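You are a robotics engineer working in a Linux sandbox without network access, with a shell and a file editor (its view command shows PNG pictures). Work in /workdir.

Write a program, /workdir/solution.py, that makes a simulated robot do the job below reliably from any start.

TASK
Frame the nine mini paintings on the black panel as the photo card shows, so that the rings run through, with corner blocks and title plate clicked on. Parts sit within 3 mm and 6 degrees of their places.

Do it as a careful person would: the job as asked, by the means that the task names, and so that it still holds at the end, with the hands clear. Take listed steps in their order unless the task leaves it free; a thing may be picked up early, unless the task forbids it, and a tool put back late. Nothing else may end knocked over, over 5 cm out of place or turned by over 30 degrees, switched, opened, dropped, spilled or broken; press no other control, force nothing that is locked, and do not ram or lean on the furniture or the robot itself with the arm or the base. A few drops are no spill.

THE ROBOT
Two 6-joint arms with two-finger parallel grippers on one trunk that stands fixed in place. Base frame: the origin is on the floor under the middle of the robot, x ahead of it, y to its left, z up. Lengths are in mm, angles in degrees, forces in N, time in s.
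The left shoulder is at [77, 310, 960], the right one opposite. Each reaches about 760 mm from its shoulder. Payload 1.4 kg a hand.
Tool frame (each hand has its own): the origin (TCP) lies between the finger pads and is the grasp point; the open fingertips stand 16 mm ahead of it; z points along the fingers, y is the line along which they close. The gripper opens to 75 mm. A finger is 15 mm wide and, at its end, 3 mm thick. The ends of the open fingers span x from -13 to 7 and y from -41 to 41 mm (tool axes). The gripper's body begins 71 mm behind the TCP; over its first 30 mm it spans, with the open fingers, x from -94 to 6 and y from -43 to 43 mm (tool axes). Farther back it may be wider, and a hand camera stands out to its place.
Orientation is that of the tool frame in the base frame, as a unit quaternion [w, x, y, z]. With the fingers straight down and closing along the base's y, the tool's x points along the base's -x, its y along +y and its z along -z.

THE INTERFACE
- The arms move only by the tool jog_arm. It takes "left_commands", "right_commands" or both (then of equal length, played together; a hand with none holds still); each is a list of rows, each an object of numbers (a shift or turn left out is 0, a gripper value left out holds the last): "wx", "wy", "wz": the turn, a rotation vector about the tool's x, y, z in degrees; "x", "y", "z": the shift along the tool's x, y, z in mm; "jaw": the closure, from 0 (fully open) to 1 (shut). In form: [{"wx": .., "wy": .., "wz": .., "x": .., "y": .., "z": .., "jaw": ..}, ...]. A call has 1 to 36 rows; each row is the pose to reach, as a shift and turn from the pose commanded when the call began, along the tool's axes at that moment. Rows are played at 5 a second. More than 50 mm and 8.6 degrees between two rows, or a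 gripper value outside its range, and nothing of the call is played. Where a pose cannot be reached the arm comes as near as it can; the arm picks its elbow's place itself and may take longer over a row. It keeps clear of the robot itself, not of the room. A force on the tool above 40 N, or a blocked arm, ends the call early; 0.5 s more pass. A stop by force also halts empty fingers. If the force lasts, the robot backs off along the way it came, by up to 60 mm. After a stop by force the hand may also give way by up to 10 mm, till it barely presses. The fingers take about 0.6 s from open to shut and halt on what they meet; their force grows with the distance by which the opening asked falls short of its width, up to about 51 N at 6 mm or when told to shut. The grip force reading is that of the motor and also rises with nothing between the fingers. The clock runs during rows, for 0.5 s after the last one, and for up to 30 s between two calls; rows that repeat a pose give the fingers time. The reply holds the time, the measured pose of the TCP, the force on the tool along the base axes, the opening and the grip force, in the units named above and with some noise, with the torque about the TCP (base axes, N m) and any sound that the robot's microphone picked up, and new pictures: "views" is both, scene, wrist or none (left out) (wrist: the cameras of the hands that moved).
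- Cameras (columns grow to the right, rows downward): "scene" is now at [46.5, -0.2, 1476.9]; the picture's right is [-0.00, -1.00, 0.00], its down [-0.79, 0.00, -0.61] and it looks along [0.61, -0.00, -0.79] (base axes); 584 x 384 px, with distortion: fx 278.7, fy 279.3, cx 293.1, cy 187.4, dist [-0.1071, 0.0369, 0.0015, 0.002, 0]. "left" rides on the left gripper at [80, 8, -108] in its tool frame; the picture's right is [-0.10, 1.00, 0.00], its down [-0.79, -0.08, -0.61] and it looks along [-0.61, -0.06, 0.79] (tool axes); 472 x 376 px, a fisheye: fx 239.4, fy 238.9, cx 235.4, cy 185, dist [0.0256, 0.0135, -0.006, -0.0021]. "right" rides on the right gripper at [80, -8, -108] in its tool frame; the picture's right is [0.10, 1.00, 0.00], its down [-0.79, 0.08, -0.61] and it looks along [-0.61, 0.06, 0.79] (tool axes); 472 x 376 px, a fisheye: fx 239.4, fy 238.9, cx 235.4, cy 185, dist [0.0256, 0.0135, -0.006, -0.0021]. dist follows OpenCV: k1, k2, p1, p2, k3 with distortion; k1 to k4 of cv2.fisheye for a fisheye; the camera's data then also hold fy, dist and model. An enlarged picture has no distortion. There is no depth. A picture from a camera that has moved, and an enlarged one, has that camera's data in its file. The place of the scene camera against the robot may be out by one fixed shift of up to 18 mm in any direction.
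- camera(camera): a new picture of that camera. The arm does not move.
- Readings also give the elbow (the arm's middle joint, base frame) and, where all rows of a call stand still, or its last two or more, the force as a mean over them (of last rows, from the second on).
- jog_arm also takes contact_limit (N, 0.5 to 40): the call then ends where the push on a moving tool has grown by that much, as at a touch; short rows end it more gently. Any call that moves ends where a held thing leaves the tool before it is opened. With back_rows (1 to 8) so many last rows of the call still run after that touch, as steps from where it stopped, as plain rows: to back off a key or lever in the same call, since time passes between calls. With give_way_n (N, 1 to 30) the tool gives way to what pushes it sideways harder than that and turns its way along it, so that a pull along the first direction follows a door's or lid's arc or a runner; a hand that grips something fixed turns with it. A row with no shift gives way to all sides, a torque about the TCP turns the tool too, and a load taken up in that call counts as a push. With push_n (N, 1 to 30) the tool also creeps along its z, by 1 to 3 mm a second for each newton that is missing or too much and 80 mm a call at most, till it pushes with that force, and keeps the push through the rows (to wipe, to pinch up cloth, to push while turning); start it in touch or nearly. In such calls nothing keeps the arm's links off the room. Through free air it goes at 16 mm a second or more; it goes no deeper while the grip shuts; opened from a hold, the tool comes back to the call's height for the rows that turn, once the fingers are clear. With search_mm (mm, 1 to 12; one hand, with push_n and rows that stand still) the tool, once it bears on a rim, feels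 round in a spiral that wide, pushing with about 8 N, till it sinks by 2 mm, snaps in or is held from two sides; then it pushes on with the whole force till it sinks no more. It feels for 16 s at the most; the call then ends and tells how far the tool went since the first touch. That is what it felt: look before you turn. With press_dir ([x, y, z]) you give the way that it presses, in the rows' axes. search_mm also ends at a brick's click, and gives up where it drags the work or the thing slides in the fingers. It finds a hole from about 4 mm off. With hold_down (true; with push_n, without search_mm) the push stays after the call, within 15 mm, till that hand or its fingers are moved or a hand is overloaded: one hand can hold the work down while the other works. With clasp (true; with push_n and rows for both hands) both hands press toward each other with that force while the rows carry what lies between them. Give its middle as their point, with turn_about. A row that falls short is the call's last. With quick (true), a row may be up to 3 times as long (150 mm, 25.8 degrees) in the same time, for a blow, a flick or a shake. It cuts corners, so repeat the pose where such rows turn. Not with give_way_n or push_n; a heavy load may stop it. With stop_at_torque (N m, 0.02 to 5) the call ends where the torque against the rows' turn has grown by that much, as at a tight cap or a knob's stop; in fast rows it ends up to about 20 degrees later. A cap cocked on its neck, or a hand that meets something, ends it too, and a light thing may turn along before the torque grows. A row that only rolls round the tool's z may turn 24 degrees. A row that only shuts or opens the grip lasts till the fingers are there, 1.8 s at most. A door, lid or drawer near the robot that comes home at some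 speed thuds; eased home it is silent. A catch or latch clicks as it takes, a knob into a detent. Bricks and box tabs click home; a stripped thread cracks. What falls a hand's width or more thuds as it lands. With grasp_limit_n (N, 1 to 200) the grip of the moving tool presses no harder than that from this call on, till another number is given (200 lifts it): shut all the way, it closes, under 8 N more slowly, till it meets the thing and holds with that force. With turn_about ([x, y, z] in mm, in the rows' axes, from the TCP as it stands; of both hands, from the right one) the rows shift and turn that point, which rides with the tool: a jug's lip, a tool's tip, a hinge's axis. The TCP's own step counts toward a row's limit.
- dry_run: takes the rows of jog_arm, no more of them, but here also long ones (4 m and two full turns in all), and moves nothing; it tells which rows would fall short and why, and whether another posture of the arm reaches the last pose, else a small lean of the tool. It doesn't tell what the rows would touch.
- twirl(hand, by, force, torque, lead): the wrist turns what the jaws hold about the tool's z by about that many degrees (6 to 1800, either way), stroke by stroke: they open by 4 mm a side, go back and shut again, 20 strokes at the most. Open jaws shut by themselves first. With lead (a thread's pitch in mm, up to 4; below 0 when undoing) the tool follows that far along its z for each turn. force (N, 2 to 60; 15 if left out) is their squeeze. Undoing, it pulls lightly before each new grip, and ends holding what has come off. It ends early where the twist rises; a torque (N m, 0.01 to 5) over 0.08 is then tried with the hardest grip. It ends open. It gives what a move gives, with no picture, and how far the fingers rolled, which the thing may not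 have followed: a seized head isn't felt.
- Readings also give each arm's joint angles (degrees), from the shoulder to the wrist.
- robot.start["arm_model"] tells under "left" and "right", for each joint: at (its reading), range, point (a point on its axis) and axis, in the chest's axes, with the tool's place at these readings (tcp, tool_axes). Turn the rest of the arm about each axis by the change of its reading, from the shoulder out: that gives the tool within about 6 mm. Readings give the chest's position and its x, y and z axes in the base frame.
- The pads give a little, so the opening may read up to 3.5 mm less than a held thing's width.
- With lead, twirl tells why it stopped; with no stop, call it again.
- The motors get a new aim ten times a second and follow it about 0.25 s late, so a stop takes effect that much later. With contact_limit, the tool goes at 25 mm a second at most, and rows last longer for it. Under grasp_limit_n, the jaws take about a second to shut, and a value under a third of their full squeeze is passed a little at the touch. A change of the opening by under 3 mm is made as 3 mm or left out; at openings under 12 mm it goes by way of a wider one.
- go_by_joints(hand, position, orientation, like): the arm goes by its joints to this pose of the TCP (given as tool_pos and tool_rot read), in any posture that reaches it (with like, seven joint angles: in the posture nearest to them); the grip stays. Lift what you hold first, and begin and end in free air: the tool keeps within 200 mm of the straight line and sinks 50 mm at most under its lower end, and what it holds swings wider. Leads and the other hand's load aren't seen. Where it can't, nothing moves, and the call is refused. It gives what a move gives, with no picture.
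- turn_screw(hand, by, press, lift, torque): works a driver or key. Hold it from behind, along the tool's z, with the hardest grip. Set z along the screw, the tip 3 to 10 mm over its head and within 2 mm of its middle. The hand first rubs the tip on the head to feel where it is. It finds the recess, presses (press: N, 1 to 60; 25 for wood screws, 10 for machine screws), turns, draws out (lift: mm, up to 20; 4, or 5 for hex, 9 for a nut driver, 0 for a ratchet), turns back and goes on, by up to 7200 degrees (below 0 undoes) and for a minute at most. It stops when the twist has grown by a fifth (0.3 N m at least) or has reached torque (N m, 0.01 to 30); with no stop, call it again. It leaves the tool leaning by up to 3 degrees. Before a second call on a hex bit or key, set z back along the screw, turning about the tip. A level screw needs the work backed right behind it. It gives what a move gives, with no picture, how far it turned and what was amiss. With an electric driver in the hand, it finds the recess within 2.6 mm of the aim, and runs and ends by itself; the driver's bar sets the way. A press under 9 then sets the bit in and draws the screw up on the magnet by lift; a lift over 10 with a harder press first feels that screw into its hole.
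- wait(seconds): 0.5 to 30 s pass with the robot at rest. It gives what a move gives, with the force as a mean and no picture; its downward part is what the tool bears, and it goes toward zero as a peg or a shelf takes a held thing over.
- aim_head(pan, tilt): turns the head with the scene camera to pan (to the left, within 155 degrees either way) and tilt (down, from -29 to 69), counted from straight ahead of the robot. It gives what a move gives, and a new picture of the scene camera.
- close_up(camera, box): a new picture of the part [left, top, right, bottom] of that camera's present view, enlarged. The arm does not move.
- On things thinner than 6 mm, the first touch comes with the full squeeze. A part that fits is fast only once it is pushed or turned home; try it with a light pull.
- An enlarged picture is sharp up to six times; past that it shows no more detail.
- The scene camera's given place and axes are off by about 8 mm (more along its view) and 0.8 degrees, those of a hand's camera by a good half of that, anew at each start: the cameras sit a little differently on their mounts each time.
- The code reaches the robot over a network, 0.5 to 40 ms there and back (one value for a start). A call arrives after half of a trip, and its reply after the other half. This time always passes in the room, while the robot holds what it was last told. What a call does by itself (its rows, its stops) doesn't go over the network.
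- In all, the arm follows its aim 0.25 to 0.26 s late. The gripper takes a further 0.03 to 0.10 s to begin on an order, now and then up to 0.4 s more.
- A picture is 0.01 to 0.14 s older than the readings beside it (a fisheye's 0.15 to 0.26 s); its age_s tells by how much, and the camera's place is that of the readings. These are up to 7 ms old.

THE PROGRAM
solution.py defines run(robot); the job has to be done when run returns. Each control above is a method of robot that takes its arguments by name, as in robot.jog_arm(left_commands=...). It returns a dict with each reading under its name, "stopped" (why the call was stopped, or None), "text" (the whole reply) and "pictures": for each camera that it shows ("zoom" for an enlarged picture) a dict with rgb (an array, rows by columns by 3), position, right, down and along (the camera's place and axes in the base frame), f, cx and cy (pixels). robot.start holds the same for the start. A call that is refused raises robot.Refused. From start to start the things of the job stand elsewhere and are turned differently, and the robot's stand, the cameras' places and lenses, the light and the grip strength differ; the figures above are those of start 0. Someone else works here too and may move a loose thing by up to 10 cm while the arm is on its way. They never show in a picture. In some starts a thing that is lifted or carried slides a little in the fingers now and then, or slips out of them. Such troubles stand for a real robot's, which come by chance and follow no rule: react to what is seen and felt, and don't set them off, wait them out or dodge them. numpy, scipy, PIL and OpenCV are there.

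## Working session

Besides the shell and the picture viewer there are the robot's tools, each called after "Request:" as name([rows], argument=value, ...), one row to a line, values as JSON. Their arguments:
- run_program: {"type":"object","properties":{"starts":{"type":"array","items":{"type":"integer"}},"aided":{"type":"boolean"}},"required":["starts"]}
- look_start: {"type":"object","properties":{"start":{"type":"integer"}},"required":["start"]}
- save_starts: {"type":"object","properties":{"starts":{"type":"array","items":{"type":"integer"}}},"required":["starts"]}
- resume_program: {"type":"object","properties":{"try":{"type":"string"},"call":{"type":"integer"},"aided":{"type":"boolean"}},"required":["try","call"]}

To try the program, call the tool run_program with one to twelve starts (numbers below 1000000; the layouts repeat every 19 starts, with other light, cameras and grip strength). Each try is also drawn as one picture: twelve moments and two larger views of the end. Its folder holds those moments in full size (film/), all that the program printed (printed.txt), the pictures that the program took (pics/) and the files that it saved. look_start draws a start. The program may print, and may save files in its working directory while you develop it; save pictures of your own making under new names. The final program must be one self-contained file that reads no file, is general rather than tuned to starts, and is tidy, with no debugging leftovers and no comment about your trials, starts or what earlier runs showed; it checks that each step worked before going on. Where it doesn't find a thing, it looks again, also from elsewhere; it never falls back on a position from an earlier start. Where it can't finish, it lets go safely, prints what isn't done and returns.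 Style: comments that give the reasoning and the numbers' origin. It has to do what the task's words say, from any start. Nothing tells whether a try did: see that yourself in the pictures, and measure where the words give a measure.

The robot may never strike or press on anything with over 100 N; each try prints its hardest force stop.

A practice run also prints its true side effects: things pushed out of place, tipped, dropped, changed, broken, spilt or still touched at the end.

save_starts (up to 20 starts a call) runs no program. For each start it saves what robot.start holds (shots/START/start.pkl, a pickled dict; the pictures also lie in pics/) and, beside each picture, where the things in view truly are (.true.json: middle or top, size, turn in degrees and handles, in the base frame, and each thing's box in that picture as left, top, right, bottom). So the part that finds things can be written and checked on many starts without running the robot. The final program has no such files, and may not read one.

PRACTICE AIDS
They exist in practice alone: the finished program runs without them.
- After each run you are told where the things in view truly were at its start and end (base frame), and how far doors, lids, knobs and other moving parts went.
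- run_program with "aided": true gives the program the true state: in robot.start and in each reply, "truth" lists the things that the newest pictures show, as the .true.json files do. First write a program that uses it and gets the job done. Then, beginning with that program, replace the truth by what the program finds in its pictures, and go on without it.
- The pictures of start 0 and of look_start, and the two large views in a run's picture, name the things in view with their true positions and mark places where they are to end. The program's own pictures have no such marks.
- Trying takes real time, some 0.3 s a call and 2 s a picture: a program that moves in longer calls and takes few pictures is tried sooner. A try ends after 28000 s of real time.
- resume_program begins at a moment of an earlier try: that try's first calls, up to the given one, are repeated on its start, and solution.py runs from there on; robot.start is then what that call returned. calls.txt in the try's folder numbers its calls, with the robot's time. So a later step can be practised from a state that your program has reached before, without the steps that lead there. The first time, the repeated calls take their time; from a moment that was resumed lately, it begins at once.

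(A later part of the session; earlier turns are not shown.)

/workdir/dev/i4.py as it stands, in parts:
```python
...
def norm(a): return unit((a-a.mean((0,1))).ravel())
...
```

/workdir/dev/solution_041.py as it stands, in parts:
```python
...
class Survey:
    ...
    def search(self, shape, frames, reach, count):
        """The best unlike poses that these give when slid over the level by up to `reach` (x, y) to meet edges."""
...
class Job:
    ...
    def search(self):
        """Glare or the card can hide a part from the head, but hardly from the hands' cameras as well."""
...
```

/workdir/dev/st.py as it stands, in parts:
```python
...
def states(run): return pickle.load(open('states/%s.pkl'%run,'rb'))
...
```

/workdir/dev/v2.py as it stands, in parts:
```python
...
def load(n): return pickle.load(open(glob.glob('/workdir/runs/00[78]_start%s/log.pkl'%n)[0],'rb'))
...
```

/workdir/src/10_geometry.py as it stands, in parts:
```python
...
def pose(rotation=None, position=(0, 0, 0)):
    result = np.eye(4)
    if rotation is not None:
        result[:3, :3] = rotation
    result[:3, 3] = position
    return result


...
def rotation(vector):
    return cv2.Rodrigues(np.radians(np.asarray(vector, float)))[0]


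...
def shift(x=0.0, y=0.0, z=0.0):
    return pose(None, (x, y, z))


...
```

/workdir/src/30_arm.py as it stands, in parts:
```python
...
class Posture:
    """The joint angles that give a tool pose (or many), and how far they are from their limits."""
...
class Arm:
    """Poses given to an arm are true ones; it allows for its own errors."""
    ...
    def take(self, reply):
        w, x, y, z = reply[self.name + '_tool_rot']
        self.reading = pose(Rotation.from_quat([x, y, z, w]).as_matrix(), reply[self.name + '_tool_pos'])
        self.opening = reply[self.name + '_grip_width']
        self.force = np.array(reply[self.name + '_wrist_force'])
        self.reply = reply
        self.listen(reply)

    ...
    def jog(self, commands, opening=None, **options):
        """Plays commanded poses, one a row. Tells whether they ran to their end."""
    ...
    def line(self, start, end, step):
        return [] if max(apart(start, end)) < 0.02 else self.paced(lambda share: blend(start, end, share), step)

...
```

View /workdir/runs/048_start112/film.png

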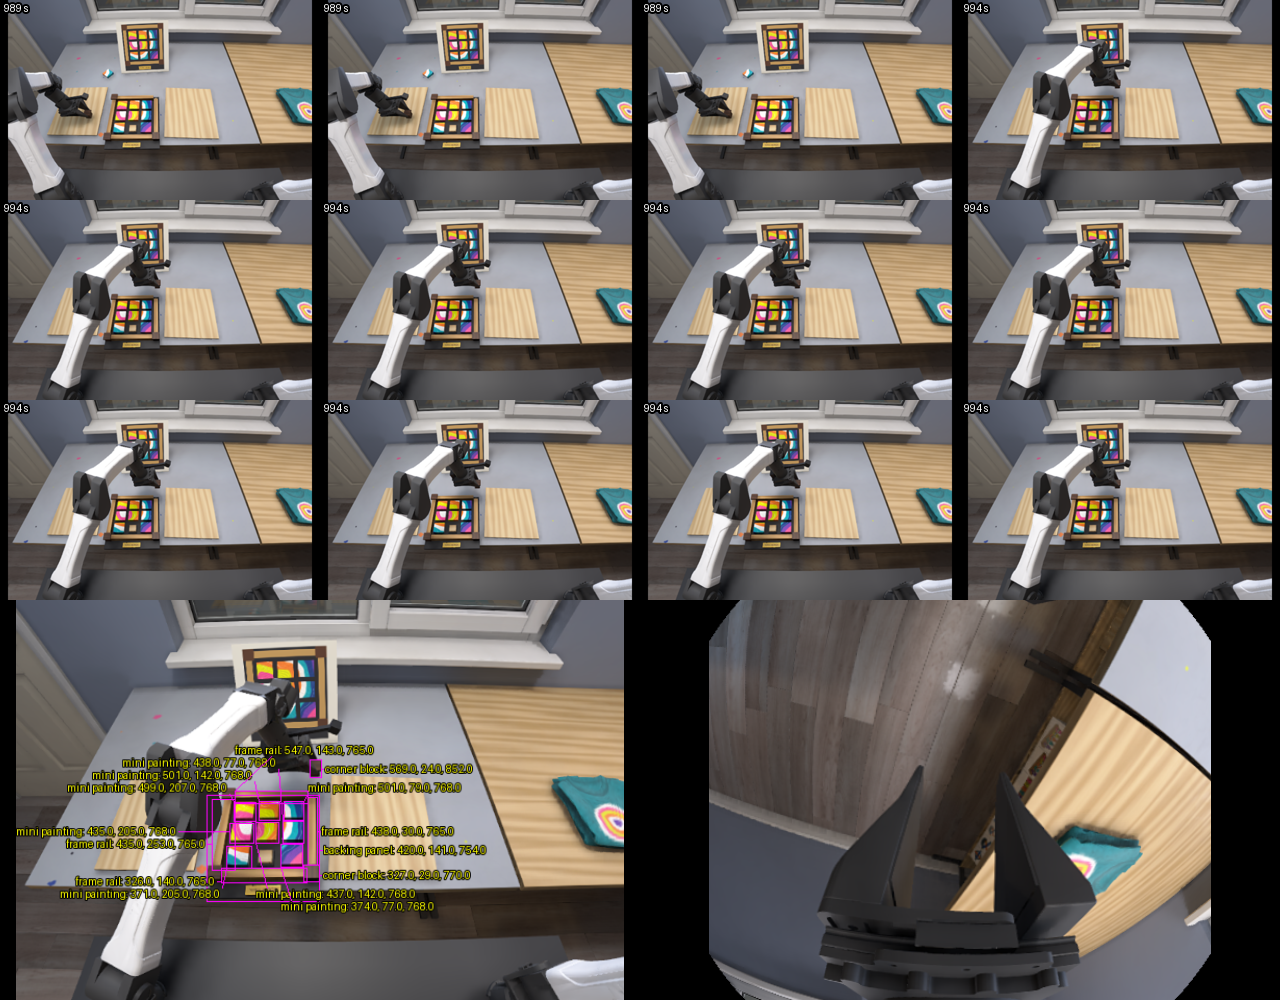

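Request:
resume_program(try="041_start112", call=815, aided=true)

```text
start 112: the program ran to its end; ended at 1010 s after 1 calls; force stops 0; side effects: none; picture: runs/049_start112/film.png
truly, at the start (base frame, mm): backing panel middle [568.0, 140.0, 754.0], turned -90.0 degrees; mini painting middle [331.0, 439.0, 755.0], turned 147.0 degrees; mini painting middle [689.0, 546.0, 748.0], turned -5.0 degrees; mini painting middle [345.0, 592.0, 754.0], turned 83.0 degrees; mini painting middle [446.0, 618.0, 748.0], turned -20.0 degrees; mini painting middle [599.0, 322.0, 757.0], turned -110.0 degrees; mini painting middle [585.0, 624.0, 748.0], turned -9.0 degrees; mini painting middle [449.0, 334.0, 757.0], turned 47.0 degrees; mini painting middle [752.0, 339.0, 748.0], turned -38.0 degrees; mini painting middle [512.0, 447.0, 757.0], turned 93.0 degrees; frame rail middle [419.0, -27.0, 762.0], turned 171.0 degrees; frame rail middle [522.0, -88.0, 762.0], turned -3.0 degrees; frame rail middle [520.0, -138.0, 762.0], turned -3.0 degrees; frame rail middle [518.0, -188.0, 762.0], turned -3.0 degrees; corner block middle [396.0, -346.0, 757.0], turned 73.0 degrees; corner block middle [679.0, -33.0, 755.0], turned 174.0 degrees
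truly, at the end (base frame, mm): backing panel middle [409.0, 183.0, 753.0], turned -86.0 degrees; mini painting middle [484.0, 252.0, 768.0], turned -86.0 degrees; mini painting middle [489.0, 188.0, 768.0], turned -86.0 degrees; mini painting middle [492.0, 125.0, 768.0], turned -86.0 degrees; mini painting middle [420.0, 248.0, 767.0], turned -86.0 degrees; mini painting middle [425.0, 184.0, 767.0], turned -85.0 degrees; mini painting middle [429.0, 120.0, 767.0], turned -86.0 degrees; mini painting middle [356.0, 244.0, 767.0], turned -86.0 degrees; mini painting middle [752.0, 339.0, 748.0], turned -38.0 degrees; mini painting middle [365.0, 116.0, 767.0], turned -86.0 degrees; frame rail middle [314.0, 177.0, 763.0], turned 94.0 degrees; frame rail middle [417.0, 295.0, 764.0], turned 4.0 degrees; frame rail middle [535.0, 192.0, 765.0], turned -86.0 degrees; frame rail middle [432.0, 74.0, 764.0], turned 4.0 degrees; corner block middle [321.0, 66.0, 768.0], turned -176.0 degrees; corner block middle [437.0, 369.0, 766.0], turned 90.0 degrees
{'stopped': None, 'clock': 1009.8, 'left_tool_pos': [138.3, 551.8, 948.6], 'left_tool_rot': [-0.023, -0.604, 0.797, -0.011], 'left_wrist_force': [-0.4, -1.4, -0.1]}
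{'name': 'backing panel', 'centre': [409.0, 183.0, 753.0], 'size': [256.0, 288.0, 28.0], 'yaw': -86.0, 'tilt': 1, 'foot_top_z': [738.0, 768.0]}
{'name': 'corner block', 'centre': [321.0, 66.0, 768.0], 'size': [34.0, 34.0, 35.0], 'yaw': -176.0, 'tilt': 1, 'foot_top_z': [750.0, 786.0]}
{'name': 'corner block', 'centre': [437.0, 369.0, 766.0], 'size': [34.0, 34.0, 35.0], 'yaw': 90.0, 'tilt': 0, 'foot_top_z': [749.0, 784.0]}
```

```bash
cd /workdir && cat > solution.py <<'P'
import time
def run(robot):
    s = robot.start
    print(s['text'][:1500])
    for k in range(14):
        r = robot.camera(camera='scene')
        print(r.get('clock'), r.get('left_tool_pos'), r.get('left_joint angles'), [(t['centre'], t['tilt']) for t in r['truth'] if t['name'] == 'backing panel' or (t['name'] == 'corner block' and t['centre'][2] > 790)])
        if k < 9: time.sleep(0.12)
        else:
            r = robot.wait(seconds=0.5); print('   ', r['left_tool_pos'], r['left_joint angles'], r['left_wrist_force'], r['left_moment'])
P
```

```text
(no output)
```

Request:
resume_program(try="041_start112", call=804, aided=true)

```text
start 112: the program ran to its end; ended at 1000 s after 19 calls; force stops 0; side effects: np corner is still touched; picture: runs/050_start112/film.png
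truly, at the start (base frame, mm): backing panel middle [568.0, 140.0, 754.0], turned -90.0 degrees; mini painting middle [331.0, 439.0, 755.0], turned 147.0 degrees; mini painting middle [689.0, 546.0, 748.0], turned -5.0 degrees; mini painting middle [345.0, 592.0, 754.0], turned 83.0 degrees; mini painting middle [446.0, 618.0, 748.0], turned -20.0 degrees; mini painting middle [599.0, 322.0, 757.0], turned -110.0 degrees; mini painting middle [585.0, 624.0, 748.0], turned -9.0 degrees; mini painting middle [449.0, 334.0, 757.0], turned 47.0 degrees; mini painting middle [752.0, 339.0, 748.0], turned -38.0 degrees; mini painting middle [512.0, 447.0, 757.0], turned 93.0 degrees; frame rail middle [419.0, -27.0, 762.0], turned 171.0 degrees; frame rail middle [522.0, -88.0, 762.0], turned -3.0 degrees; frame rail middle [520.0, -138.0, 762.0], turned -3.0 degrees; frame rail middle [518.0, -188.0, 762.0], turned -3.0 degrees; corner block middle [396.0, -346.0, 757.0], turned 73.0 degrees; corner block middle [679.0, -33.0, 755.0], turned 174.0 degrees
truly, at the end (base frame, mm): backing panel middle [420.0, 141.0, 754.0], turned -89.0 degrees; mini painting middle [499.0, 207.0, 768.0], turned -89.0 degrees; mini painting middle [501.0, 142.0, 768.0], turned -89.0 degrees; mini painting middle [501.0, 79.0, 768.0], turned -89.0 degrees; mini painting middle [435.0, 205.0, 768.0], turned -89.0 degrees; mini painting middle [437.0, 142.0, 768.0], turned -89.0 degrees; mini painting middle [438.0, 77.0, 768.0], turned -89.0 degrees; mini painting middle [371.0, 205.0, 768.0], turned -89.0 degrees; mini painting middle [752.0, 339.0, 748.0], turned -38.0 degrees; mini painting middle [374.0, 77.0, 768.0], turned -89.0 degrees; frame rail middle [326.0, 140.0, 765.0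], turned 91.0 degrees; frame rail middle [435.0, 253.0, 765.0], turned 1.0 degrees; frame rail middle [547.0, 143.0, 765.0], turned -89.0 degrees; frame rail middle [438.0, 30.0, 765.0], turned 1.0 degrees; corner block middle [327.0, 29.0, 770.0], turned -179.0 degrees; corner block middle [542.0, 35.0, 814.0], turned 91.0 degrees
clock: 993.3
left_tool_pos: [547.0, 35.0, 832.4]
left_tool_rot: [0.102, 0.706, -0.698, 0.061]
left_wrist_force: [1.4, -0.7, -0.5]
left_moment: [0.04, 0.04, 0.01]
left_grip_width: 33.3
left_gripper_force: 29.0
left_joint angles: [20.4, 76.8, 0.0, 18.3, 83.2, 76.5, 111.2]
left_elbow: [319.9, 203.0, 1019.9]
left hand out of reach, approached as far as the arm can: row 17 (row 17: joint 4 at its end (1 is at the shoulder); short by 8.0 mm and 0.0 degrees)
right_tool_pos: [128.2, -561.7, 945.9]
right_tool_rot: [0.016, 0.607, 0.795, -0.003]
right_wrist_force: [-0.5, 1.3, 0.0]
right_moment: [0.01, 0.0, 0.05]
right_grip_width: 40.4
right_gripper_force: 0.2
right_joint angles: [-75.7, 8.1, 0.0, 103.4, 66.8, 89.1, -1.0]
right_elbow: [73.8, -356.0, 1220.9]
left joints allow a turn about the tool's z of: [0.0, 0.0]
chest position: [0.0, 0.0, 960.1]
chest axes: [[1.0, 0.0, 0.0], [0.0, 1.0, 0.0], [0.0, 0.0, 1.0]]
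head pan, tilt: [-0.1, 54.0]
None None None [([420.0, 141.0, 754.0], 0), ([567.0, 25.0, 845.0], 4)]
None None None [([420.0, 141.0, 754.0], 0), ([569.0, 24.0, 850.0], 5)]
None None None [([420.0, 141.0, 754.0], 0), ([571.0, 23.0, 855.0], 6)]
None None None [([420.0, 141.0, 754.0], 0), ([573.0, 23.0, 860.0], 7)]
None None None [([420.0, 141.0, 754.0], 0), ([575.0, 22.0, 864.0], 8)]
None None None [([420.0, 141.0, 754.0], 0), ([574.0, 22.0, 859.0], 7)]
None None None [([420.0, 141.0, 754.0], 0), ([570.0, 24.0, 853.0], 6)]
None None None [([420.0, 141.0, 754.0], 0), ([567.0, 25.0, 847.0], 5)]
None None None [([420.0, 141.0, 754.0], 0), ([564.0, 27.0, 842.0], 5)]
None None None [([420.0, 141.0, 754.0], 0), ([560.0, 28.0, 836.0], 4)]
    [550.0, 33.7, 834.7] [20.4, 76.4, 0.0, 18.6, 82.4, 76.5, 111.2] [-0.5, 1.4, -0.6] [0.03, 0.04, -0.01]
None None None [([420.0, 141.0, 754.0], 0), ([542.0, 35.0, 814.0], 4)]
    [550.2, 33.7, 835.2] [20.4, 76.4, 0.0, 18.6, 82.4, 76.5, 111.2] [-0.5, 1.1, 0.4] [-0.01, 0.04, 0.0]
None None None [([420.0, 141.0, 754.0], 0), ([542.0, 35.0, 814.0], 4)]
    [550.2, 33.7, 835.2] [20.4, 76.4, 0.0, 18.6, 82.4, 76.5, 111.2] [-0.5, 0.1, -1.3] [0.0, -0.01, -0.02]
None None None [([420.0, 141.0, 754.0], 0), ([542.0, 35.0, 814.0], 4)]
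    [550.1, 33.7, 835.2] [20.4, 76.4, 0.0, 18.6, 82.4, 76.5, 111.2] [0.3, -0.5, -0.9] [0.01, 0.0, -0.03]
None None None [([420.0, 141.0, 754.0], 0), ([542.0, 35.0, 814.0], 4)]
    [550.1, 33.7, 835.3] [20.4, 76.4, 0.0, 18.6, 82.4, 76.5, 111.2] [0.9, -0.1, -0.3] [0.03, 0.0, -0.04]
```

```bash
cd /workdir && cat > solution.py <<'P'
import time
def run(robot):
    for k in range(16):
        h = robot.camera(camera='left')
        p = h['pictures']['left']
        r = robot.camera(camera='scene')
        print([round(v,1) for v in p['position']], [round(v,3) for v in p['along']], p['age_s'], [(t['centre'], t['tilt']) for t in r['truth'] + h['truth'] if (t['name'] == 'corner block' and t['centre'][2] > 790)])
        time.sleep(0.12)
    print(robot.wait(seconds=0.5)['text'][:600])
P
```

```text
(no output)
```

Request:
resume_program(try="041_start112", call=804, aided=true)

```text
start 112: the program ran to its end; ended at 998 s after 33 calls; force stops 0; side effects: np corner is still touched; picture: runs/051_start112/film.png
truly, at the start (base frame, mm): backing panel middle [568.0, 140.0, 754.0], turned -90.0 degrees; mini painting middle [331.0, 439.0, 755.0], turned 147.0 degrees; mini painting middle [689.0, 546.0, 748.0], turned -5.0 degrees; mini painting middle [345.0, 592.0, 754.0], turned 83.0 degrees; mini painting middle [446.0, 618.0, 748.0], turned -20.0 degrees; mini painting middle [599.0, 322.0, 757.0], turned -110.0 degrees; mini painting middle [585.0, 624.0, 748.0], turned -9.0 degrees; mini painting middle [449.0, 334.0, 757.0], turned 47.0 degrees; mini painting middle [752.0, 339.0, 748.0], turned -38.0 degrees; mini painting middle [512.0, 447.0, 757.0], turned 93.0 degrees; frame rail middle [419.0, -27.0, 762.0], turned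 171.0 degrees; frame rail middle [522.0, -88.0, 762.0], turned -3.0 degrees; frame rail middle [520.0, -138.0, 762.0], turned -3.0 degrees; frame rail middle [518.0, -188.0, 762.0], turned -3.0 degrees; corner block middle [396.0, -346.0, 757.0], turned 73.0 degrees; corner block middle [679.0, -33.0, 755.0], turned 174.0 degrees
truly, at the end (base frame, mm): backing panel middle [420.0, 141.0, 754.0], turned -89.0 degrees; mini painting middle [499.0, 207.0, 768.0], turned -89.0 degrees; mini painting middle [501.0, 142.0, 768.0], turned -89.0 degrees; mini painting middle [501.0, 79.0, 768.0], turned -89.0 degrees; mini painting middle [435.0, 205.0, 768.0], turned -89.0 degrees; mini painting middle [437.0, 142.0, 768.0], turned -89.0 degrees; mini painting middle [438.0, 77.0, 768.0], turned -89.0 degrees; mini painting middle [371.0, 205.0, 768.0], turned -89.0 degrees; mini painting middle [752.0, 339.0, 748.0], turned -38.0 degrees; mini painting middle [374.0, 77.0, 768.0], turned -89.0 degrees; frame rail middle [326.0, 140.0, 765.0], turned 91.0 degrees; frame rail middle [435.0, 253.0, 765.0], turned 1.0 degrees; frame rail middle [547.0, 143.0, 765.0], turned -89.0 degrees; frame rail middle [438.0, 30.0, 765.0], turned 1.0 degrees; corner block middle [327.0, 29.0, 770.0], turned -179.0 degrees; corner block middle [542.0, 34.0, 816.0], turned 91.0 degrees
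)] [np.float64(0.022), np.float64(0.406), np.float64(-0.914)] 0.225 [([569.0, 24.0, 851.0], 6), ([569.0, 24.0, 852.0], 6)]
[np.float64(547.2), np.float64(-18.5), np.float64(960.6)] [np.float64(0.022), np.float64(0.406), np.float64(-0.914)] 0.235 [([564.0, 26.0, 844.0], 5), ([565.0, 26.0, 846.0], 5)]
[np.float64(547.0), np.float64(-18.7), np.float64(960.5)] [np.float64(0.022), np.float64(0.405), np.float64(-0.914)] 0.211 [([560.0, 28.0, 838.0], 4), ([561.0, 27.0, 839.0], 4)]
[np.float64(547.1), np.float64(-18.7), np.float64(960.6)] [np.float64(0.023), np.float64(0.405), np.float64(-0.914)] 0.211 [([555.0, 29.0, 831.0], 2), ([556.0, 29.0, 833.0], 3)]
[np.float64(547.1), np.float64(-18.7), np.float64(960.5)] [np.float64(0.023), np.float64(0.405), np.float64(-0.914)] 0.231 [([550.0, 31.0, 825.0], 1), ([551.0, 31.0, 826.0], 2)]
[np.float64(547.1), np.float64(-18.7), np.float64(960.6)] [np.float64(0.023), np.float64(0.405), np.float64(-0.914)] 0.241 [([545.0, 33.0, 819.0], 1), ([546.0, 33.0, 820.0], 1)]
[np.float64(547.0), np.float64(-18.5), np.float64(959.6)] [np.float64(0.02), np.float64(0.406), np.float64(-0.914)] 0.228 [([542.0, 34.0, 815.0], 1), ([542.0, 34.0, 815.0], 1)]
[np.float64(546.9), np.float64(-18.8), np.float64(959.2)] [np.float64(0.019), np.float64(0.406), np.float64(-0.914)] 0.237 [([542.0, 34.0, 815.0], 1), ([542.0, 34.0, 815.0], 1)]
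[np.float64(546.9), np.float64(-18.7), np.float64(959.6)] [np.float64(0.02), np.float64(0.406), np.float64(-0.914)] 0.237 [([542.0, 34.0, 815.0], 1), ([542.0, 34.0, 815.0], 1)]
[np.float64(546.9), np.float64(-18.7), np.float64(959.6)] [np.float64(0.02), np.float64(0.406), np.float64(-0.914)] 0.224 [([542.0, 34.0, 816.0], 1), ([542.0, 34.0, 815.0], 1)]
[np.float64(546.9), np.float64(-18.7), np.float64(959.6)] [np.float64(0.02), np.float64(0.406), np.float64(-0.914)] 0.234 [([542.0, 34.0, 816.0], 1), ([542.0, 34.0, 816.0], 1)]
clock: 997.7
left_tool_pos: [550.2, 33.9, 835.4]
left_tool_rot: [0.098, 0.705, -0.699, 0.069]
left_wrist_force: [0.8, 0.2, -0.3]
left_mean force: [-0.01, -0.01, -0.87]
left_moment: [0.01, 0.01, -0.03]
left_grip_width: 33.3
left_gripper_force: 29.7
left_joint angles: [20.4, 76.4, 0.0, 18.6, 82.4, 76.5, 111.2]
left_elbow: [319.0, 203.9, 1022.1]
right_tool_pos: [128.2, -561.7, 945.9]
right_tool_rot: [0.016, 0.607, 0.795, -0.003]
right_wrist_force: [-1.0, 0.0, -0.1]
right_mean force: [-0.23, 0.18, -0.22]
right_moment: [-0.01, -0.01, 0.01]
right_grip_width: 40.4
right_gripper_force: 0.0
right_joint
```

```bash
cd /workdir && cp dev/solution_041.py solution.py && python3 - <<'P'
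import pickle,glob,re,numpy as np
s=pickle.load(open('shots/0/start.pkl','rb'))
print(s['arm_model']['left']['range'])
rows=[]
for d in sorted(glob.glob('runs/0[23]*')):
    try: L=pickle.load(open(d+'/log.pkl','rb'))['log']
    except Exception: continue
    T=open(d+'/trace.txt').read().split('\n')
    for i,e in enumerate(L):
        if e['name']!='jog_arm': continue
        t=e['reply']['text']
        h='left' if 'left_commands' in e['args'] else 'right'
        el=e['reply'][h+'_joint angles'][3]
        m=re.search(r'out of reach.*',t)
        if (m and 'joint 4' in m.group(0)) or el<27:
            nxt=[l for l in T if l[:4].strip().isdigit() and i+1<int(l[:4])<=i+4 and ('loc' in l or 'TROUBLE' in l)]
            rows.append((d[5:],i+1,len(e['args'][h+'_commands']),el,m and re.findall(r'row (\d+): joint 4.*?short by ([\d.]+)',m.group(0)),[l[11:95] for l in nxt[:2]]))
print(len(rows))
for r in rows[:90]: print(*r)
P
```

```text
[[-148.0, 173.0], [-88.0, 118.0], [0.0, 0.0], [2.0, 175.0], [-88.0, 88.0], [2.0, 178.0], [-118.0, 118.0]]
43
027_start55 652 2 18.3 None ['  loc corn s0.69 n171/4 arm [-2.4 -0.9 -0.6 -0.1  0.2  0. ] thing [ 6.9  1.7  0.9 -0']
027_start55 655 1 17.9 [] ['  loc corn s0.77 n168/4 arm [ 0.3  0.2  0.4  0.  -0.   0. ] thing [-1.  -0.5 -1.2 -0']
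027_start55 658 1 17.8 [] ['  loc corn s0.78 n193/1 arm [-0.  -0.   0.1  0.   0.1  0. ] thing [ 0.1  0.1 -0.4 -0']
027_start55 674 2 16.3 [] ['  loc corn s0.77 n188/12 arm [-2.8 -1.  -1.4 -0.1  0.3  0. ] thing [ 3.3  1.2 -1.3 -']
032_start66 393 1 26.0 None ['  loc panel s0.67 n654/4 arm [-0.4  0.5 -0.2  0.1 -0.   0. ] thing [ 0.2 -0.3  0.  -']
032_start66 396 1 25.6 None ['  loc panel s0.67 n659/4 arm [ 0.1  0.3 -0.4  0.1 -0.1  0. ] thing [-0.  -0.2  0.  -']
032_start66 404 5 21.2 None ['  loc panel s0.28 n720/4 NONE', 'TROUBLE the panel is not where it was']
032_start71 751 17 16.1 [] ['  loc pain s0.86 n108/4 arm [ 1.8 -1.5  7.3 -0.1 -1.2 -0.1] thing [-4.   4.7 -0.7 -0']
034_start77 35 3 18.3 None ['  loc titl s0.87 n113/2 arm [-0.3  0.6  1.1 -0.2 -0.2  0. ] thing [ 0.1 -1.5 -0.1  0']
034_start77 38 1 16.7 [] ['  loc titl s0.87 n116/2 arm [-0.5  0.6 -0.1 -0.  -0.1  0. ] thing [ 0.8 -1.6  0.   0']
034_start77 41 1 19.3 [] ['  loc titl s0.87 n117/2 arm [-0.1  0.1  0.   0.  -0.   0. ] thing [ 0.1 -0.5 -0.  -0']
034_start77 44 1 19.2 [] ['  loc titl s0.87 n117/2 arm [-0.   0.1 -0.   0.  -0.  -0. ] thing [ 0.  -0.3  0.  -0', 'TROUBLE the hand does not get to its place']
034_start86 544 25 15.0 [] []
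034_start88 1494 27 25.7 None ['  loc pain s0.86 n100/1 arm [-0.2 -0.  -0.4 -0.1  0.1 -0. ] thing [ 0.7  0.1  0.   0']
034_start88 1577 20 25.9 None ['  loc pain s0.90 n99/1 arm [-0.2  0.1  0.  -0.1  0.   0. ] thing [ 0.7 -0.4 -0.   0.']
034_start88 1868 20 25.9 None ['  loc pain s0.88 n101/1 arm [-0.2  0.1 -0.3 -0.1  0.1  0. ] thing [ 0.8 -0.4  0.   0']
034_start88 1884 20 25.5 None ['  loc pain s0.89 n103/1 arm [-0.2  0.1 -0.2 -0.   0.1  0. ] thing [ 0.7 -0.3  0.   0']
034_start88 1901 20 24.1 None ['  loc pain s0.90 n101/1 arm [-0.3  0.1 -0.4 -0.   0.1  0. ] thing [ 1.1 -0.5  0.   0']
034_start88 1935 20 25.9 None ['  loc pain s0.88 n100/1 arm [-0.1  0.1 -0.1 -0.1  0.1  0. ] thing [ 0.5 -0.4  0.   0']
034_start88 2069 20 26.4 None ['  loc pain s0.90 n103/1 arm [-0.2  0.2 -0.8 -0.   0.1  0. ] thing [ 0.9 -0.6  0.1  0']
034_start88 2137 20 25.1 None ['  loc pain s0.87 n100/1 arm [-0.1  0.1 -0.5 -0.1  0.1  0. ] thing [ 0.3 -0.5  0.1  0']
034_start88 2153 20 26.3 None ['  loc pain s0.90 n103/1 arm [-0.2  0.  -0.1 -0.1  0.   0. ] thing [ 0.6 -0.1  0.   0']
034_start88 2204 19 25.6 None ['  loc pain s0.90 n103/1 arm [-0.2  0.2 -0.4 -0.   0.1  0. ] thing [ 0.7 -0.6  0.   0']
034_start88 2252 20 25.7 None ['  loc pain s0.90 n102/1 arm [-0.1  0.1 -0.8 -0.1  0.1  0. ] thing [ 0.5 -0.3  0.1  0']
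034_start88 2306 20 26.3 None ['  loc pain s0.89 n101/1 arm [-0.1  0.2 -0.1 -0.   0.1  0. ] thing [ 0.2 -0.6  0.   0']
034_start88 2358 19 26.0 None ['  loc pain s0.90 n101/1 arm [-0.2  0.1 -0.5 -0.   0.1  0. ] thing [ 0.6 -0.5  0.1  0']
034_start88 2390 20 22.9 None ['  loc pain s0.90 n101/1 arm [-0.3 -0.1 -0.3 -0.   0.1 -0. ] thing [1.2 0.3 0.  0.  0']
034_start88 2479 20 26.9 None ['  loc pain s0.90 n99/1 arm [-0.1  0.1 -0.5 -0.1  0.1  0. ] thing [ 0.4 -0.2  0.1  0.']
034_start88 2549 20 23.9 None ['  loc pain s0.90 n98/1 arm [-0.3  0.  -0.3 -0.   0.1  0. ] thing [ 1.1 -0.2  0.   0.']
034_start88 2567 20 25.4 None ['  loc pain s0.90 n93/1 arm [-0.2  0.1  0.1 -0.   0.   0. ] thing [ 0.7 -0.3 -0.   0.']
034_start88 2618 20 20.9 None ['  loc pain s0.91 n93/1 arm [-0.3  0.1 -0.2 -0.1  0.1  0. ] thing [ 1.3 -0.2  0.   0.']
034_start88 2634 20 26.3 None ['  loc pain s0.91 n91/1 arm [-0.1  0.2  0.1 -0.   0.   0. ] thing [ 0.3 -0.9 -0.   0.']
034_start88 2650 20 21.0 None ['  loc pain s0.90 n91/1 arm [-0.3  0.  -0.5 -0.1  0.1  0. ] thing [ 1.3 -0.   0.1  0.']
034_start88 2706 20 24.3 None ['  loc pain s0.91 n92/1 arm [-0.2  0.1 -0.4 -0.1  0.1  0. ] thing [ 0.8 -0.4  0.   0.']
034_start88 2738 20 20.2 None ['  loc pain s0.90 n89/1 arm [-0.3  0.1 -0.4 -0.   0.1  0. ] thing [ 1.2 -0.4  0.   0.']
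034_start92 442 29 26.6 None ['  loc rail s0.75 n124/8 arm [-3.   1.6 -0.3  0.3  0.2 -0.1] thing [ 5.8 -5.1  0.4 -1']
034_start92 452 2 24.3 None []
034_start92 455 3 21.1 None []
034_start93 857 1 24.0 None ['  loc corn s0.71 n186/4 arm [-0.8 -0.3  0.3 -0.   0.   0. ] thing [ 2.7  0.9 -1.1  0']
034_start93 860 1 16.4 [] ['  loc corn s0.61 n197/4 arm [-2.3 -0.7  0.3 -0.   0.2  0.1] thing [ 8.1  2.4 -1.4 -0']
034_start93 863 2 16.3 [] ['  loc corn s0.60 n202/4 arm [-0.1  0.1  0.1  0.   0.   0. ] thing [ 0.5 -0.3 -0.6 -0', 'TROUBLE the hand does not get to its place']
036_start31 34 2 25.7 None ['  loc corn s0.87 n203/1 arm [-0.4 -0.4  0.1 -0.   0.1 -0. ] thing [ 0.6  0.6 -0.  -0']
036_start31 37 2 20.6 None []
```

```bash
cd /workdir && sed -n '/^ 39[0-9]/,/^ 41[0-9]/p' runs/032_start66/trace.txt | cut -c1-200 | head -40; python3 - <<'P'
import pickle
L=pickle.load(open('/workdir/runs/032_start66/log.pkl','rb'))['log']
for i in range(398,412):
    e=L[i]; r=e['reply']
    if e['name'] in('jog_arm','wait'): print(i+1,e['name'],[k for k in e['args']],r['left_tool_pos'],r['left_joint angles'],r['right_tool_pos'],r['right_joint angles'],r['stopped'])
P
cat src/10_geometry.py | head -90
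```

```text
 392   465   load s0.92 n75/2 [ 0.  0.  0. -0. -0.  0.] w 49.1
 392   465   loc panel s0.67 n645/4 arm [ 0.   1.6 -0.6  0.1 -0.2  0.1] thing [-0.  -0.6  0.   0.   0.  -0. ]
 392   465    seat [-2.6  0.2 10.7  0.   0.2  0.3] zmax 10.8
 395   467   load s0.90 n75/2 [-0.  0. -0. -0. -0.  0.] w 49.1
 395   467   loc panel s0.67 n654/4 arm [-0.4  0.5 -0.2  0.1 -0.   0. ] thing [ 0.2 -0.3  0.  -0.   0.  -0. ]
 395   467    seat [-2.1 -0.8 11.9 -0.1  0.5 -0.1] zmax 12.1
 398   469   load s0.90 n74/2 [-0. -0. -0.  0. -0.  0.] w 49.1
 398   469   loc panel s0.67 n659/4 arm [ 0.1  0.3 -0.4  0.1 -0.1  0. ] thing [-0.  -0.2  0.  -0.   0.  -0. ]
 398   469    seat [-0.1  0.9 11.6  0.2  0.1 -0. ] zmax 11.6
 399   471    ! ["stopped in row 4 (left hand): the force on the tool changed by as much as was asked; the commanded pose now lies on the row's line, as far along as the tool got"]
 400   472    ! ["stopped in row 3 (left hand): the force on the tool changed by as much as was asked; the commanded pose now lies on the row's line, as far along as the tool got"]
 401   474    ! ["stopped in row 4 (left hand): the force on the tool changed by as much as was asked; the commanded pose now lies on the row's line, as far along as the tool got"]
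 401   474   lower short 13.1 F [ 1.4 -0.5 -0.1]
 403   474   load s0.91 n71/9 [ 0.2 -0.  -0.2 -0.   2.7  0. ] w 49.1
 403   474   loc panel s0.67 n643/4 arm [-0.8  0.3 -0.7  0.1 -0.  -0.1] thing [ 0.2 -0.1  0.  -0.   0.   0. ]
 403   474    seat [ 0.7 -1.2  8.9 -0.3  2.5  0. ] zmax 9.7
 407   478   load s0.77 n66/9 [-0.8  0.  -1.3 -0.1  2.3  0.2] w 49.1
 407   478   loc panel s0.28 n720/4 NONE
 407   478 TROUBLE the panel is not where it was
 411   485   load s0.81 n167/9 [ 0.2  0.1  1.3 -0.4 -3.3  0.5] w 49.1
399 jog_arm ['left_commands', 'contact_limit'] [447.4, -96.6, 792.3] [43.7, 74.5, 0.0, 28.4, 62.7, 73.8, -40.0] [136.4, -569.7, 940.0] [-74.2, 11.0, 0.0, 101.5, 66.4, 89.6, -1.4] stopped in row 4 (left hand): the force on the tool changed by as much as was asked; the commanded pose now lies on the row's line, as far along as the tool got
400 jog_arm ['left_commands', 'contact_limit'] [447.4, -97.8, 793.6] [43.8, 74.3, 0.0, 28.4, 62.7, 73.8, -39.9] [136.4, -569.7, 940.0] [-74.2, 11.0, 0.0, 101.5, 66.4, 89.6, -1.4] stopped in row 3 (left hand): the force on the tool changed by as much as was asked; the commanded pose now lies on the row's line, as far along as the tool got
401 jog_arm ['left_commands', 'contact_limit'] [447.9, -99.2, 795.8] [43.6, 73.6, 0.0, 29.5, 61.7, 73.1, -39.7] [136.4, -569.7, 940.0] [-74.2, 11.0, 0.0, 101.5, 66.4, 89.6, -1.4] stopped in row 4 (left hand): the force on the tool changed by as much as was asked; the commanded pose now lies on the row's line, as far along as the tool got
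402 wait ['seconds'] [446.7, -98.1, 793.4] [43.6, 75.4, 0.0, 26.4, 63.9, 73.2, -39.8] [136.4, -569.7, 940.0] [-74.2, 11.0, 0.0, 101.5, 66.4, 89.6, -1.4] None
404 jog_arm ['left_commands'] [446.3, -97.9, 804.9] [43.7, 76.6, 0.0, 21.2, 68.0, 73.2, -39.8] [136.4, -569.7, 940.0] [-74.2, 11.0, 0.0, 101.5, 66.4, 89.6, -1.4] None
405 jog_arm ['left_commands'] [454.5, -103.5, 808.9] [43.2, 67.8, 0.0, 38.8, 54.1, 71.9, -40.1] [136.5, -569.6, 940.0] [-74.2, 10.9, 0.0, 101.5, 66.4, 89.6, -1.4] None
406 wait ['seconds'] [445.8, -98.1, 802.9] [43.1, 68.4, 0.0, 38.7, 56.2, 71.1, -40.1] [136.4, -569.7, 940.0] [-74.2, 11.0, 0.0, 101.5, 66.4, 89.6, -1.4] None
408 jog_arm ['left_commands'] [445.9, -97.0, 797.8] [43.1, 68.8, 0.0, 38.8, 56.1, 71.3, -40.1] [136.4, -569.7, 940.0] [-74.2, 11.0, 0.0, 101.5, 66.4, 89.6, -1.4] None
409 jog_arm ['left_commands'] [440.2, 83.4, 779.8] [32.3, 37.6, 0.0, 103.2, 17.2, 104.4, 30.5] [136.4, -569.7, 940.0] [-74.2, 11.0, 0.0, 101.5, 66.4, 89.6, -1.4] None
410 wait ['seconds'] [440.2, 83.4, 779.8] [32.3, 37.6, 0.0, 103.2, 17.2, 104.4, 30.5] [136.4, -569.7, 940.0] [-74.2, 11.0, 0.0, 101.5, 66.4, 89.6, -1.4] None
412 jog_arm ['left_commands', 'contact_limit'] [441.6, 83.8, 768.5] [31.3, 40.7, 0.0, 100.1, 19.7, 102.3, 30.5] [136.4, -569.7, 940.0] [-74.2, 11.0, 0.0, 101.5, 66.4, 89.6, -1.4] None
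import contextlib
import functools
import itertools
import math

import cv2
import numpy as np
from scipy.optimize import linear_sum_assignment, linprog
from scipy.spatial.transform import Rotation

# ----------------------------------------------------------------------------
# Rigid motions. Poses are 4 x 4 matrices, lengths mm, angles degrees.
# ----------------------------------------------------------------------------

X_AXIS, Y_AXIS, Z_AXIS = np.eye(3)


def pose(rotation=None, position=(0, 0, 0)):
    result = np.eye(4)
    if rotation is not None:
        result[:3, :3] = rotation
    result[:3, 3] = position
    return result


def inverse(frame):
    back = frame[:3, :3].T
    return pose(back, -back @ frame[:3, 3])


def rotation(vector):
    return cv2.Rodrigues(np.radians(np.asarray(vector, float)))[0]


def rotation_vector(matrix):
    return np.degrees(Rotation.from_matrix(matrix[:3, :3]).as_rotvec())


def shift(x=0.0, y=0.0, z=0.0):
    return pose(None, (x, y, z))


def turn(x=0.0, y=0.0, z=0.0):
    return pose(rotation((x, y, z)))


def turn_about(vector, pivot):
    matrix = rotation(vector)
    return pose(matrix, pivot - matrix @ pivot)


def transform(frame, points):
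    """Points in a frame's axes as points outside it; a stack of frames gives a stack of results."""
    if frame.ndim > 2:
        return points @ np.swapaxes(frame[..., :3, :3], -1, -2) + frame[..., None, :3, 3]
    return np.asarray(points, float) @ frame[:3, :3].T + frame[:3, 3]


def length(vector):
    return float(np.linalg.norm(vector))


def unit(vectors):
    return vectors / np.maximum(np.linalg.norm(vectors, axis=-1, keepdims=True), 1e-9)


def angle_between(a, b):
    return math.degrees(math.acos(np.clip(unit(a) @ unit(b), -1, 1)))


def turn_onto(a, b):
    """Rotation vector of the shortest turn from direction a to direction b."""
    return unit(np.cross(a, b)) * angle_between(a, b)


def apart(a, b):
    """Distance and angle between two poses."""
    cosine = (np.trace(a[:3, :3].T @ b[:3, :3]) - 1) / 2
    return length(a[:3, 3] - b[:3, 3]), math.degrees(math.acos(np.clip(cosine, -1, 1)))


def blend(a, b, share):
    vector = rotation_vector(a[:3, :3].T @ b[:3, :3])
    return pose(a[:3, :3] @ rotation(share * vector), a[:3, 3] + share * (b[:3, 3] - a[:3, 3]))


def heading(direction):
    return math.degrees(math.atan2(direction[1], direction[0]))
```

```bash
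cd /workdir && cat src/10_geometry.py src/15_models.py src/20_vision.py src/30_arm.py > solution.py && cat >> solution.py <<'P'

import time, pickle
def run(robot):
    s0 = pickle.load(open('/workdir/shots/17/start.pkl', 'rb')) if False else None
    arm = Arm.__new__(Arm)
    arm.robot, arm.name = robot, 'left'
    arm.base = np.array(BASE)
    arm.errors = np.zeros(len(Arm.ERROR_SPREAD)); arm.doubt = np.diag(Arm.ERROR_SPREAD ** 2); arm.snaps = 0
    arm.take(robot.start); arm.command = arm.reading.copy(); arm.load = None
    A = shift(z=70) @ arm.reading
    def watch(tag, n=7):
        out = []
        for k in range(n):
            r = robot.camera(camera='scene')
            out.append([t['centre'] for t in r['truth'] if t['name'] == 'corner block' and t['centre'][2] > 790])
            time.sleep(0.4)
        arm.take(robot.wait(seconds=0.5))
        o = np.array([x[0] for x in out if x])
        print(tag, 'elbow', arm.reply['left_joint angles'][3], 'read', arm.reading[:3, 3], 'dev', (np.linalg.norm(o - o[-1], axis=1).round().tolist(), (o[-1] - arm.reading[:3, 3]).round().tolist()) if len(o) else None)
    arm.jog(arm.line(arm.command, A, 25)); watch('A', 2)
    for st in (500, 506, 510, 513, 516, 524):
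        B = pose(A[:3, :3], (500, 63, 870))
        for _ in range(6):
            p = Posture(arm.base, B); B = shift(*rotation((0, 0, p.azimuth))[:, 0] * (st - p.stretch)) @ B
        arm.jog(arm.line(arm.command, B, 30)); print([l[:140] for l in arm.reply['text'].split('\n') if 'reach' in l], arm.reply['left_joint angles'][3]); watch('B%d' % st)
        arm.jog(arm.line(arm.command, A, 30)); watch(' back', 4)
P
python3 - <<'P'
import pickle,numpy as np
s=pickle.load(open('/workdir/shots/17/start.pkl','rb'))
p=s['arm_model']['left']['point']; b=np.array([p[0][0],p[0][1],p[1][2]])+s['chest position']; print(b)
open('/workdir/solution.py','a').write('\nBASE=%r\n'%b.tolist())
P
```

```text
[ 59.8 299.9 959.9]
```

Request:
resume_program(try="041_start112", call=803, aided=true)

```text
start 112: the program ran to its end; ended at 1072 s after 94 calls; force stops 0; side effects: np corner is still touched; picture: runs/052_start112/film.png
truly, at the start (base frame, mm): backing panel middle [568.0, 140.0, 754.0], turned -90.0 degrees; mini painting middle [331.0, 439.0, 755.0], turned 147.0 degrees; mini painting middle [689.0, 546.0, 748.0], turned -5.0 degrees; mini painting middle [345.0, 592.0, 754.0], turned 83.0 degrees; mini painting middle [446.0, 618.0, 748.0], turned -20.0 degrees; mini painting middle [599.0, 322.0, 757.0], turned -110.0 degrees; mini painting middle [585.0, 624.0, 748.0], turned -9.0 degrees; mini painting middle [449.0, 334.0, 757.0], turned 47.0 degrees; mini painting middle [752.0, 339.0, 748.0], turned -38.0 degrees; mini painting middle [512.0, 447.0, 757.0], turned 93.0 degrees; frame rail middle [419.0, -27.0, 762.0], turned 171.0 degrees; frame rail middle [522.0, -88.0, 762.0], turned -3.0 degrees; frame rail middle [520.0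, -138.0, 762.0], turned -3.0 degrees; frame rail middle [518.0, -188.0, 762.0], turned -3.0 degrees; corner block middle [396.0, -346.0, 757.0], turned 73.0 degrees; corner block middle [679.0, -33.0, 755.0], turned 174.0 degrees
truly, at the end (base frame, mm): backing panel middle [420.0, 141.0, 754.0], turned -89.0 degrees; mini painting middle [499.0, 207.0, 768.0], turned -89.0 degrees; mini painting middle [501.0, 142.0, 768.0], turned -89.0 degrees; mini painting middle [501.0, 79.0, 768.0], turned -89.0 degrees; mini painting middle [435.0, 205.0, 768.0], turned -89.0 degrees; mini painting middle [437.0, 142.0, 768.0], turned -89.0 degrees; mini painting middle [438.0, 77.0, 768.0], turned -89.0 degrees; mini painting middle [371.0, 205.0, 768.0], turned -89.0 degrees; mini painting middle [752.0, 339.0, 748.0], turned -38.0 degrees; mini painting middle [374.0, 77.0, 768.0], turned -89.0 degrees; frame rail middle [326.0, 140.0, 765.0], turned 91.0 degrees; frame rail middle [435.0, 253.0, 765.0], turned 1.0 degrees; frame rail middle [547.0, 143.0, 765.0], turned -89.0 degrees; frame rail middle [438.0, 30.0, 765.0], turned 1.0 degrees; corner block middle [327.0, 29.0, 770.0], turned -179.0 degrees; corner block middle [432.0, 384.0, 853.0], turned 91.0 degrees
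A elbow 81.7 read [436.6 365.5 874.9] dev ([0.0, 0.0], [0.0, 4.0, -21.0])
[] 41.1
B500 elbow 41.3 read [531.9  53.2 871.4] dev ([1.0, 0.0, 0.0, 0.0, 0.0, 0.0, 0.0], [-3.0, -2.0, -17.0])
 back elbow 81.3 read [437.2 367.  876.8] dev ([0.0, 0.0, 0.0, 0.0], [1.0, 5.0, -21.0])
[] 32.2
B506 elbow 31.7 read [538.9  51.3 870.1] dev ([18.0, 5.0, 0.0, 0.0, 0.0, 0.0, 0.0], [-5.0, -2.0, -19.0])
 back elbow 82.0 read [436.4 366.4 874.6] dev ([0.0, 0.0, 0.0, 0.0], [1.0, 6.0, -21.0])
[] 26.9
B510 elbow 27.2 read [541.3  50.7 868.8] dev ([28.0, 20.0, 5.0, 0.0, 0.0, 0.0, 0.0], [-6.0, -2.0, -20.0])
 back elbow 81.2 read [438.7 367.2 875.1] dev ([0.0, 0.0, 0.0, 0.0], [1.0, 6.0, -20.0])
[] 21.2
B513 elbow 21.5 read [542.9  49.1 870. ] dev ([31.0, 44.0, 48.0, 32.0, 15.0, 1.0, 0.0], [-9.0, -0.0, -21.0])
 back elbow 82.8 read [435.7 364.3 872.6] dev ([25.0, 9.0, 0.0, 0.0], [0.0, 5.0, -21.0])
[] 15.4
B516 elbow 15.2 read [548.4  47.8 872. ] dev ([18.0, 4.0, 6.0, 12.0, 0.0, 0.0, 0.0], [6.0, -5.0, -16.0])
 back elbow 81.1 read [439.4 365.3 874.3] dev ([0.0, 0.0, 0.0, 0.0], [1.0, 6.0, -20.0])
['left hand out of reach, approached as far as the arm can: row 13 (row 13: joint 4 at its end (1 is at the shoulder); short by 13.0 mm and 0.'] 15.7
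B524 elbow 15.6 read [551.9  55.9 875.4] dev ([18.0, 3.0, 0.0, 0.0, 0.0, 0.0, 0.0], [3.0, -4.0, -15.0])
 back elbow 82.7 read [430.9 377.9 873.1] dev ([0.0, 0.0, 0.0, 0.0], [1.0, 6.0, -20.0])
```

```bash
cd /workdir && cat dev/ed.py && python3 - <<'P'
import pickle,glob,numpy as np,sys
sys.path.insert(0,'dev')
for d in sorted(glob.glob('runs/0[23]*')):
    try: S=pickle.load(open(d+'/states.pkl','rb'))
    except Exception: continue
    out=[]
    for s in S:
        c=np.array([[x,y,0,1] for x in(-128,128) for y in(-160,128)])@s['panel'].T
        o=-((c[:,:3]-s['edge'][:3,3])@s['edge'][:3,0]); o=np.sort(o)[::-1]
        out.append((o[0],o[1],s['panel'][0,3]))
    o=max(out)
    print(d[5:],'over %.0f %.0f'%o[:2],'x %.0f'%o[2],'start %.0f'%out[0][2], 'edge %.0f'%S[0]['edge'][0,3],end=' | ')
P
```

```text
def sub(f,a,b):
    f='/workdir/'+f if '/' in f else __import__('glob').glob('/workdir/src/%s*'%f)[0]
    s=open(f).read(); assert s.count(a)==1,(f,a[:60],s.count(a)); open(f,'w').write(s.replace(a,b))
038_start12 over -52 -80 x 526 start 526 edge 301 | 038_start31 over -51 -81 x 520 start 520 edge 295 | 038_start50 over -51 -81 x 532 start 532 edge 307 | 038_start88 over -52 -80 x 543 start 543 edge 318 | 039_start1016 over -113 -128 x 581 start 581 edge 301 | 039_start1029 over -113 -113 x 530 start 530 edge 257 | 039_start96 over -100 -112 x 573 start 573 edge 307 | 039_start97 over -128 -130 x 542 start 542 edge 253 | 039_start98 over -113 -113 x 528 start 528 edge 255 | 039_start99 over -125 -126 x 591 start 591 edge 305 | 
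```

```bash
cd /workdir && ls dev/states | head -3; python3 - <<'P'
import pickle,glob,numpy as np,sys,re
for d in sorted(glob.glob('runs/0[23]*')):
    try: T=open(d+'/trace.txt').read().split('\n')
    except Exception: continue
    out=[];goal=None
    for l in T:
        m=re.search(r'SLIDE.* to \[(.*?)\]',l)
        if m and goal is None: goal=float(m.group(1).split()[0])
        m=re.search(r'survey.*panel \[(.*?)\] (\S+) edge \[(.*?)\]',l)
        if m:
            p=[float(v) for v in m.group(1).split()]; e=[float(v) for v in m.group(3).split()]
            out.append((e[0]-p[0]+160,float(m.group(2))+90,p[0],e[0]))
    if goal and int(d[5:8])>=26: o=max(out); print('%s o%.0f y%.0f x%.0f g%.0f e%.0f'%(d[5:].replace('start',''),*o[:3],goal,o[3]),end=' | ')
P
```

```text
016_start39.pkl
016_start47.pkl
016_start50.pkl
027_42 o19 y-1 x433 g428 e292 | 027_51 o21 y-1 x432 g429 e293 | 027_54 o17 y-1 x444 g439 e300 | 027_55 o22 y-0 x441 g438 e303 | 031_51 o22 y-0 x430 g429 e293 | 031_53 o-12 y2 x412 g410 e240 | 031_56 o-48 y0 x414 g410 e206 | 031_62 o-14 y2 x418 g410 e244 | 031_64 o21 y0 x429 g427 e290 | 031_76 o12 y-3 x436 g429 e288 | 032_61 o22 y1 x458 g455 e320 | 032_66 o12 y2 x439 g433 e291 | 032_71 o-3 y-2 x412 g410 e249 | 032_83 o18 y-1 x447 g442 e305 | 032_95 o14 y-3 x445 g439 e299 | 033_70 o20 y0 x437 g432 e296 | 034_77 o14 y-2 x450 g445 e303 | 034_78 o-5 y0 x417 g410 e252 | 034_79 o7 y-2 x416 g410 e263 | 034_82 o6 y-0 x419 g410 e266 | 034_84 o42 y-90 x416 g410 e298 | 034_86 o-1 y-0 x418 g410 e257 | 034_87 o20 y-0 x442 g437 e302 | 034_88 o10 y6 x468 g466 e318 | 034_91 o-4 y1 x414 g410 e250 | 034_92 o21 y-0 x445 g445 e306 | 034_93 o20 y0 x448 g444 e309 | 034_94 o-52 y0 x418 g410 e206 | 
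```

```bash
cd /workdir && cat src/55_head.py; cat dev/x_nudge.py | head -40; grep -l "arm_model" dev/*.py
```

```text
# ----------------------------------------------------------------------------
# The head. All places are kept in the frame of its camera, levelled on the panel.
# ----------------------------------------------------------------------------

class Head:
    TILT = 54           # the table's whole depth is then in view, and so is the card
    TABLE_LEVEL = 750   # a first guess at the panel's face, good to 45 mm

    def __init__(self, robot):
        self.robot, self.pan, self.correction = robot, None, np.eye(4)

    def aim(self, pan):
        if pan != self.pan:
            self.pan, self.picture = pan, self.robot.aim_head(pan=pan, tilt=self.TILT)['pictures']['scene']

    def view(self, picture):
        return View(picture, given_pose(picture) @ self.correction)

    def enlarged(self, points, border=0):
        view = self.view(self.picture)
        box = box_around(view.project(points), border, view, least=40)
        return self.robot.close_up(camera='scene', box=box)['pictures']['zoom']

    def survey(self, level, pan=0):
        """The table in six enlarged tiles, which show three times as much detail as the plain picture."""
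        self.aim(pan)
        camera = self.view(self.picture).camera
        tiles = [self.enlarged(transform(camera, 500 * (rectangle(0.72, 0.46, 1, (x, y)))))
                 for y in (-0.1, 0.32) for x in (-0.66, 0, 0.66)]
        return Survey(self.view(stitched(tiles)), table_grid(level, 8)[25:85, 45:170])

    def read_card(self):
        """The card, found in the plain picture and read from an enlarged one; or None."""
        picture = self.robot.camera(camera='scene')['pictures']['scene']
        lens = np.array([[picture['f'], 0, picture['cx']], [0, picture['f'], picture['cy']], [0, 0, 1]])
        straight = cv2.undistort(picture['rgb'], lens, np.array(picture['dist']))
        rough = Card.find(self.view(dict(picture, rgb=straight, model=None)))
        return rough and (Card.find(self.view(self.enlarged(transform(rough.frame, Card.DRAWING), 10))) or rough)

    def first_look(self):
        """The bench with its parts. If the panel or the card is not seen ahead, the head turns."""
        for pan in (0, 20, -20):
            survey = self.survey(self.TABLE_LEVEL, pan)
            fit = find_panel(survey, PANEL, self.TABLE_LEVEL, 45)
            if fit.support < 0.5:
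                continue
            camera = survey.view.camera
            righting = turn_about(turn_onto(fit.pose[:3, 2], Z_AXIS), camera[:3, 3])
            self.correction = self.correction @ inverse(camera) @ righting @ camera
            survey.view.camera = righting @ camera
            card = self.read_card()
            if card:
                bench = Bench(survey, righting @ fit.pose, card)
                bench.find_parts(survey)
                return bench
        return None
class Stop_(Exception): pass
_adv0=Job.advance
def _adv(s):
    if not all(h.ready for h in s.hands): return _adv0(s)
    P=Planner(s.bench,s.arms)
    far=[p for p in s.bench.loose() if P.takings(p).min()>12]
    _say('far',[(str(p),p.pose[:3,3]) for p in far])
    st=P.next_nudge(far) if s.nudges<6 else None
    if not st: raise Stop_()
    T=st.part.pose@st.grasp.frame; _say('lean',math.degrees(math.acos(-T[2,2])))
    s.carry_out(st); return True
Job.advance=_adv
_run2=run
def run(robot):
    try: _run2(robot)
    except Stop_: print('stopped test')
dev/b1.py
dev/solution_041.py
```

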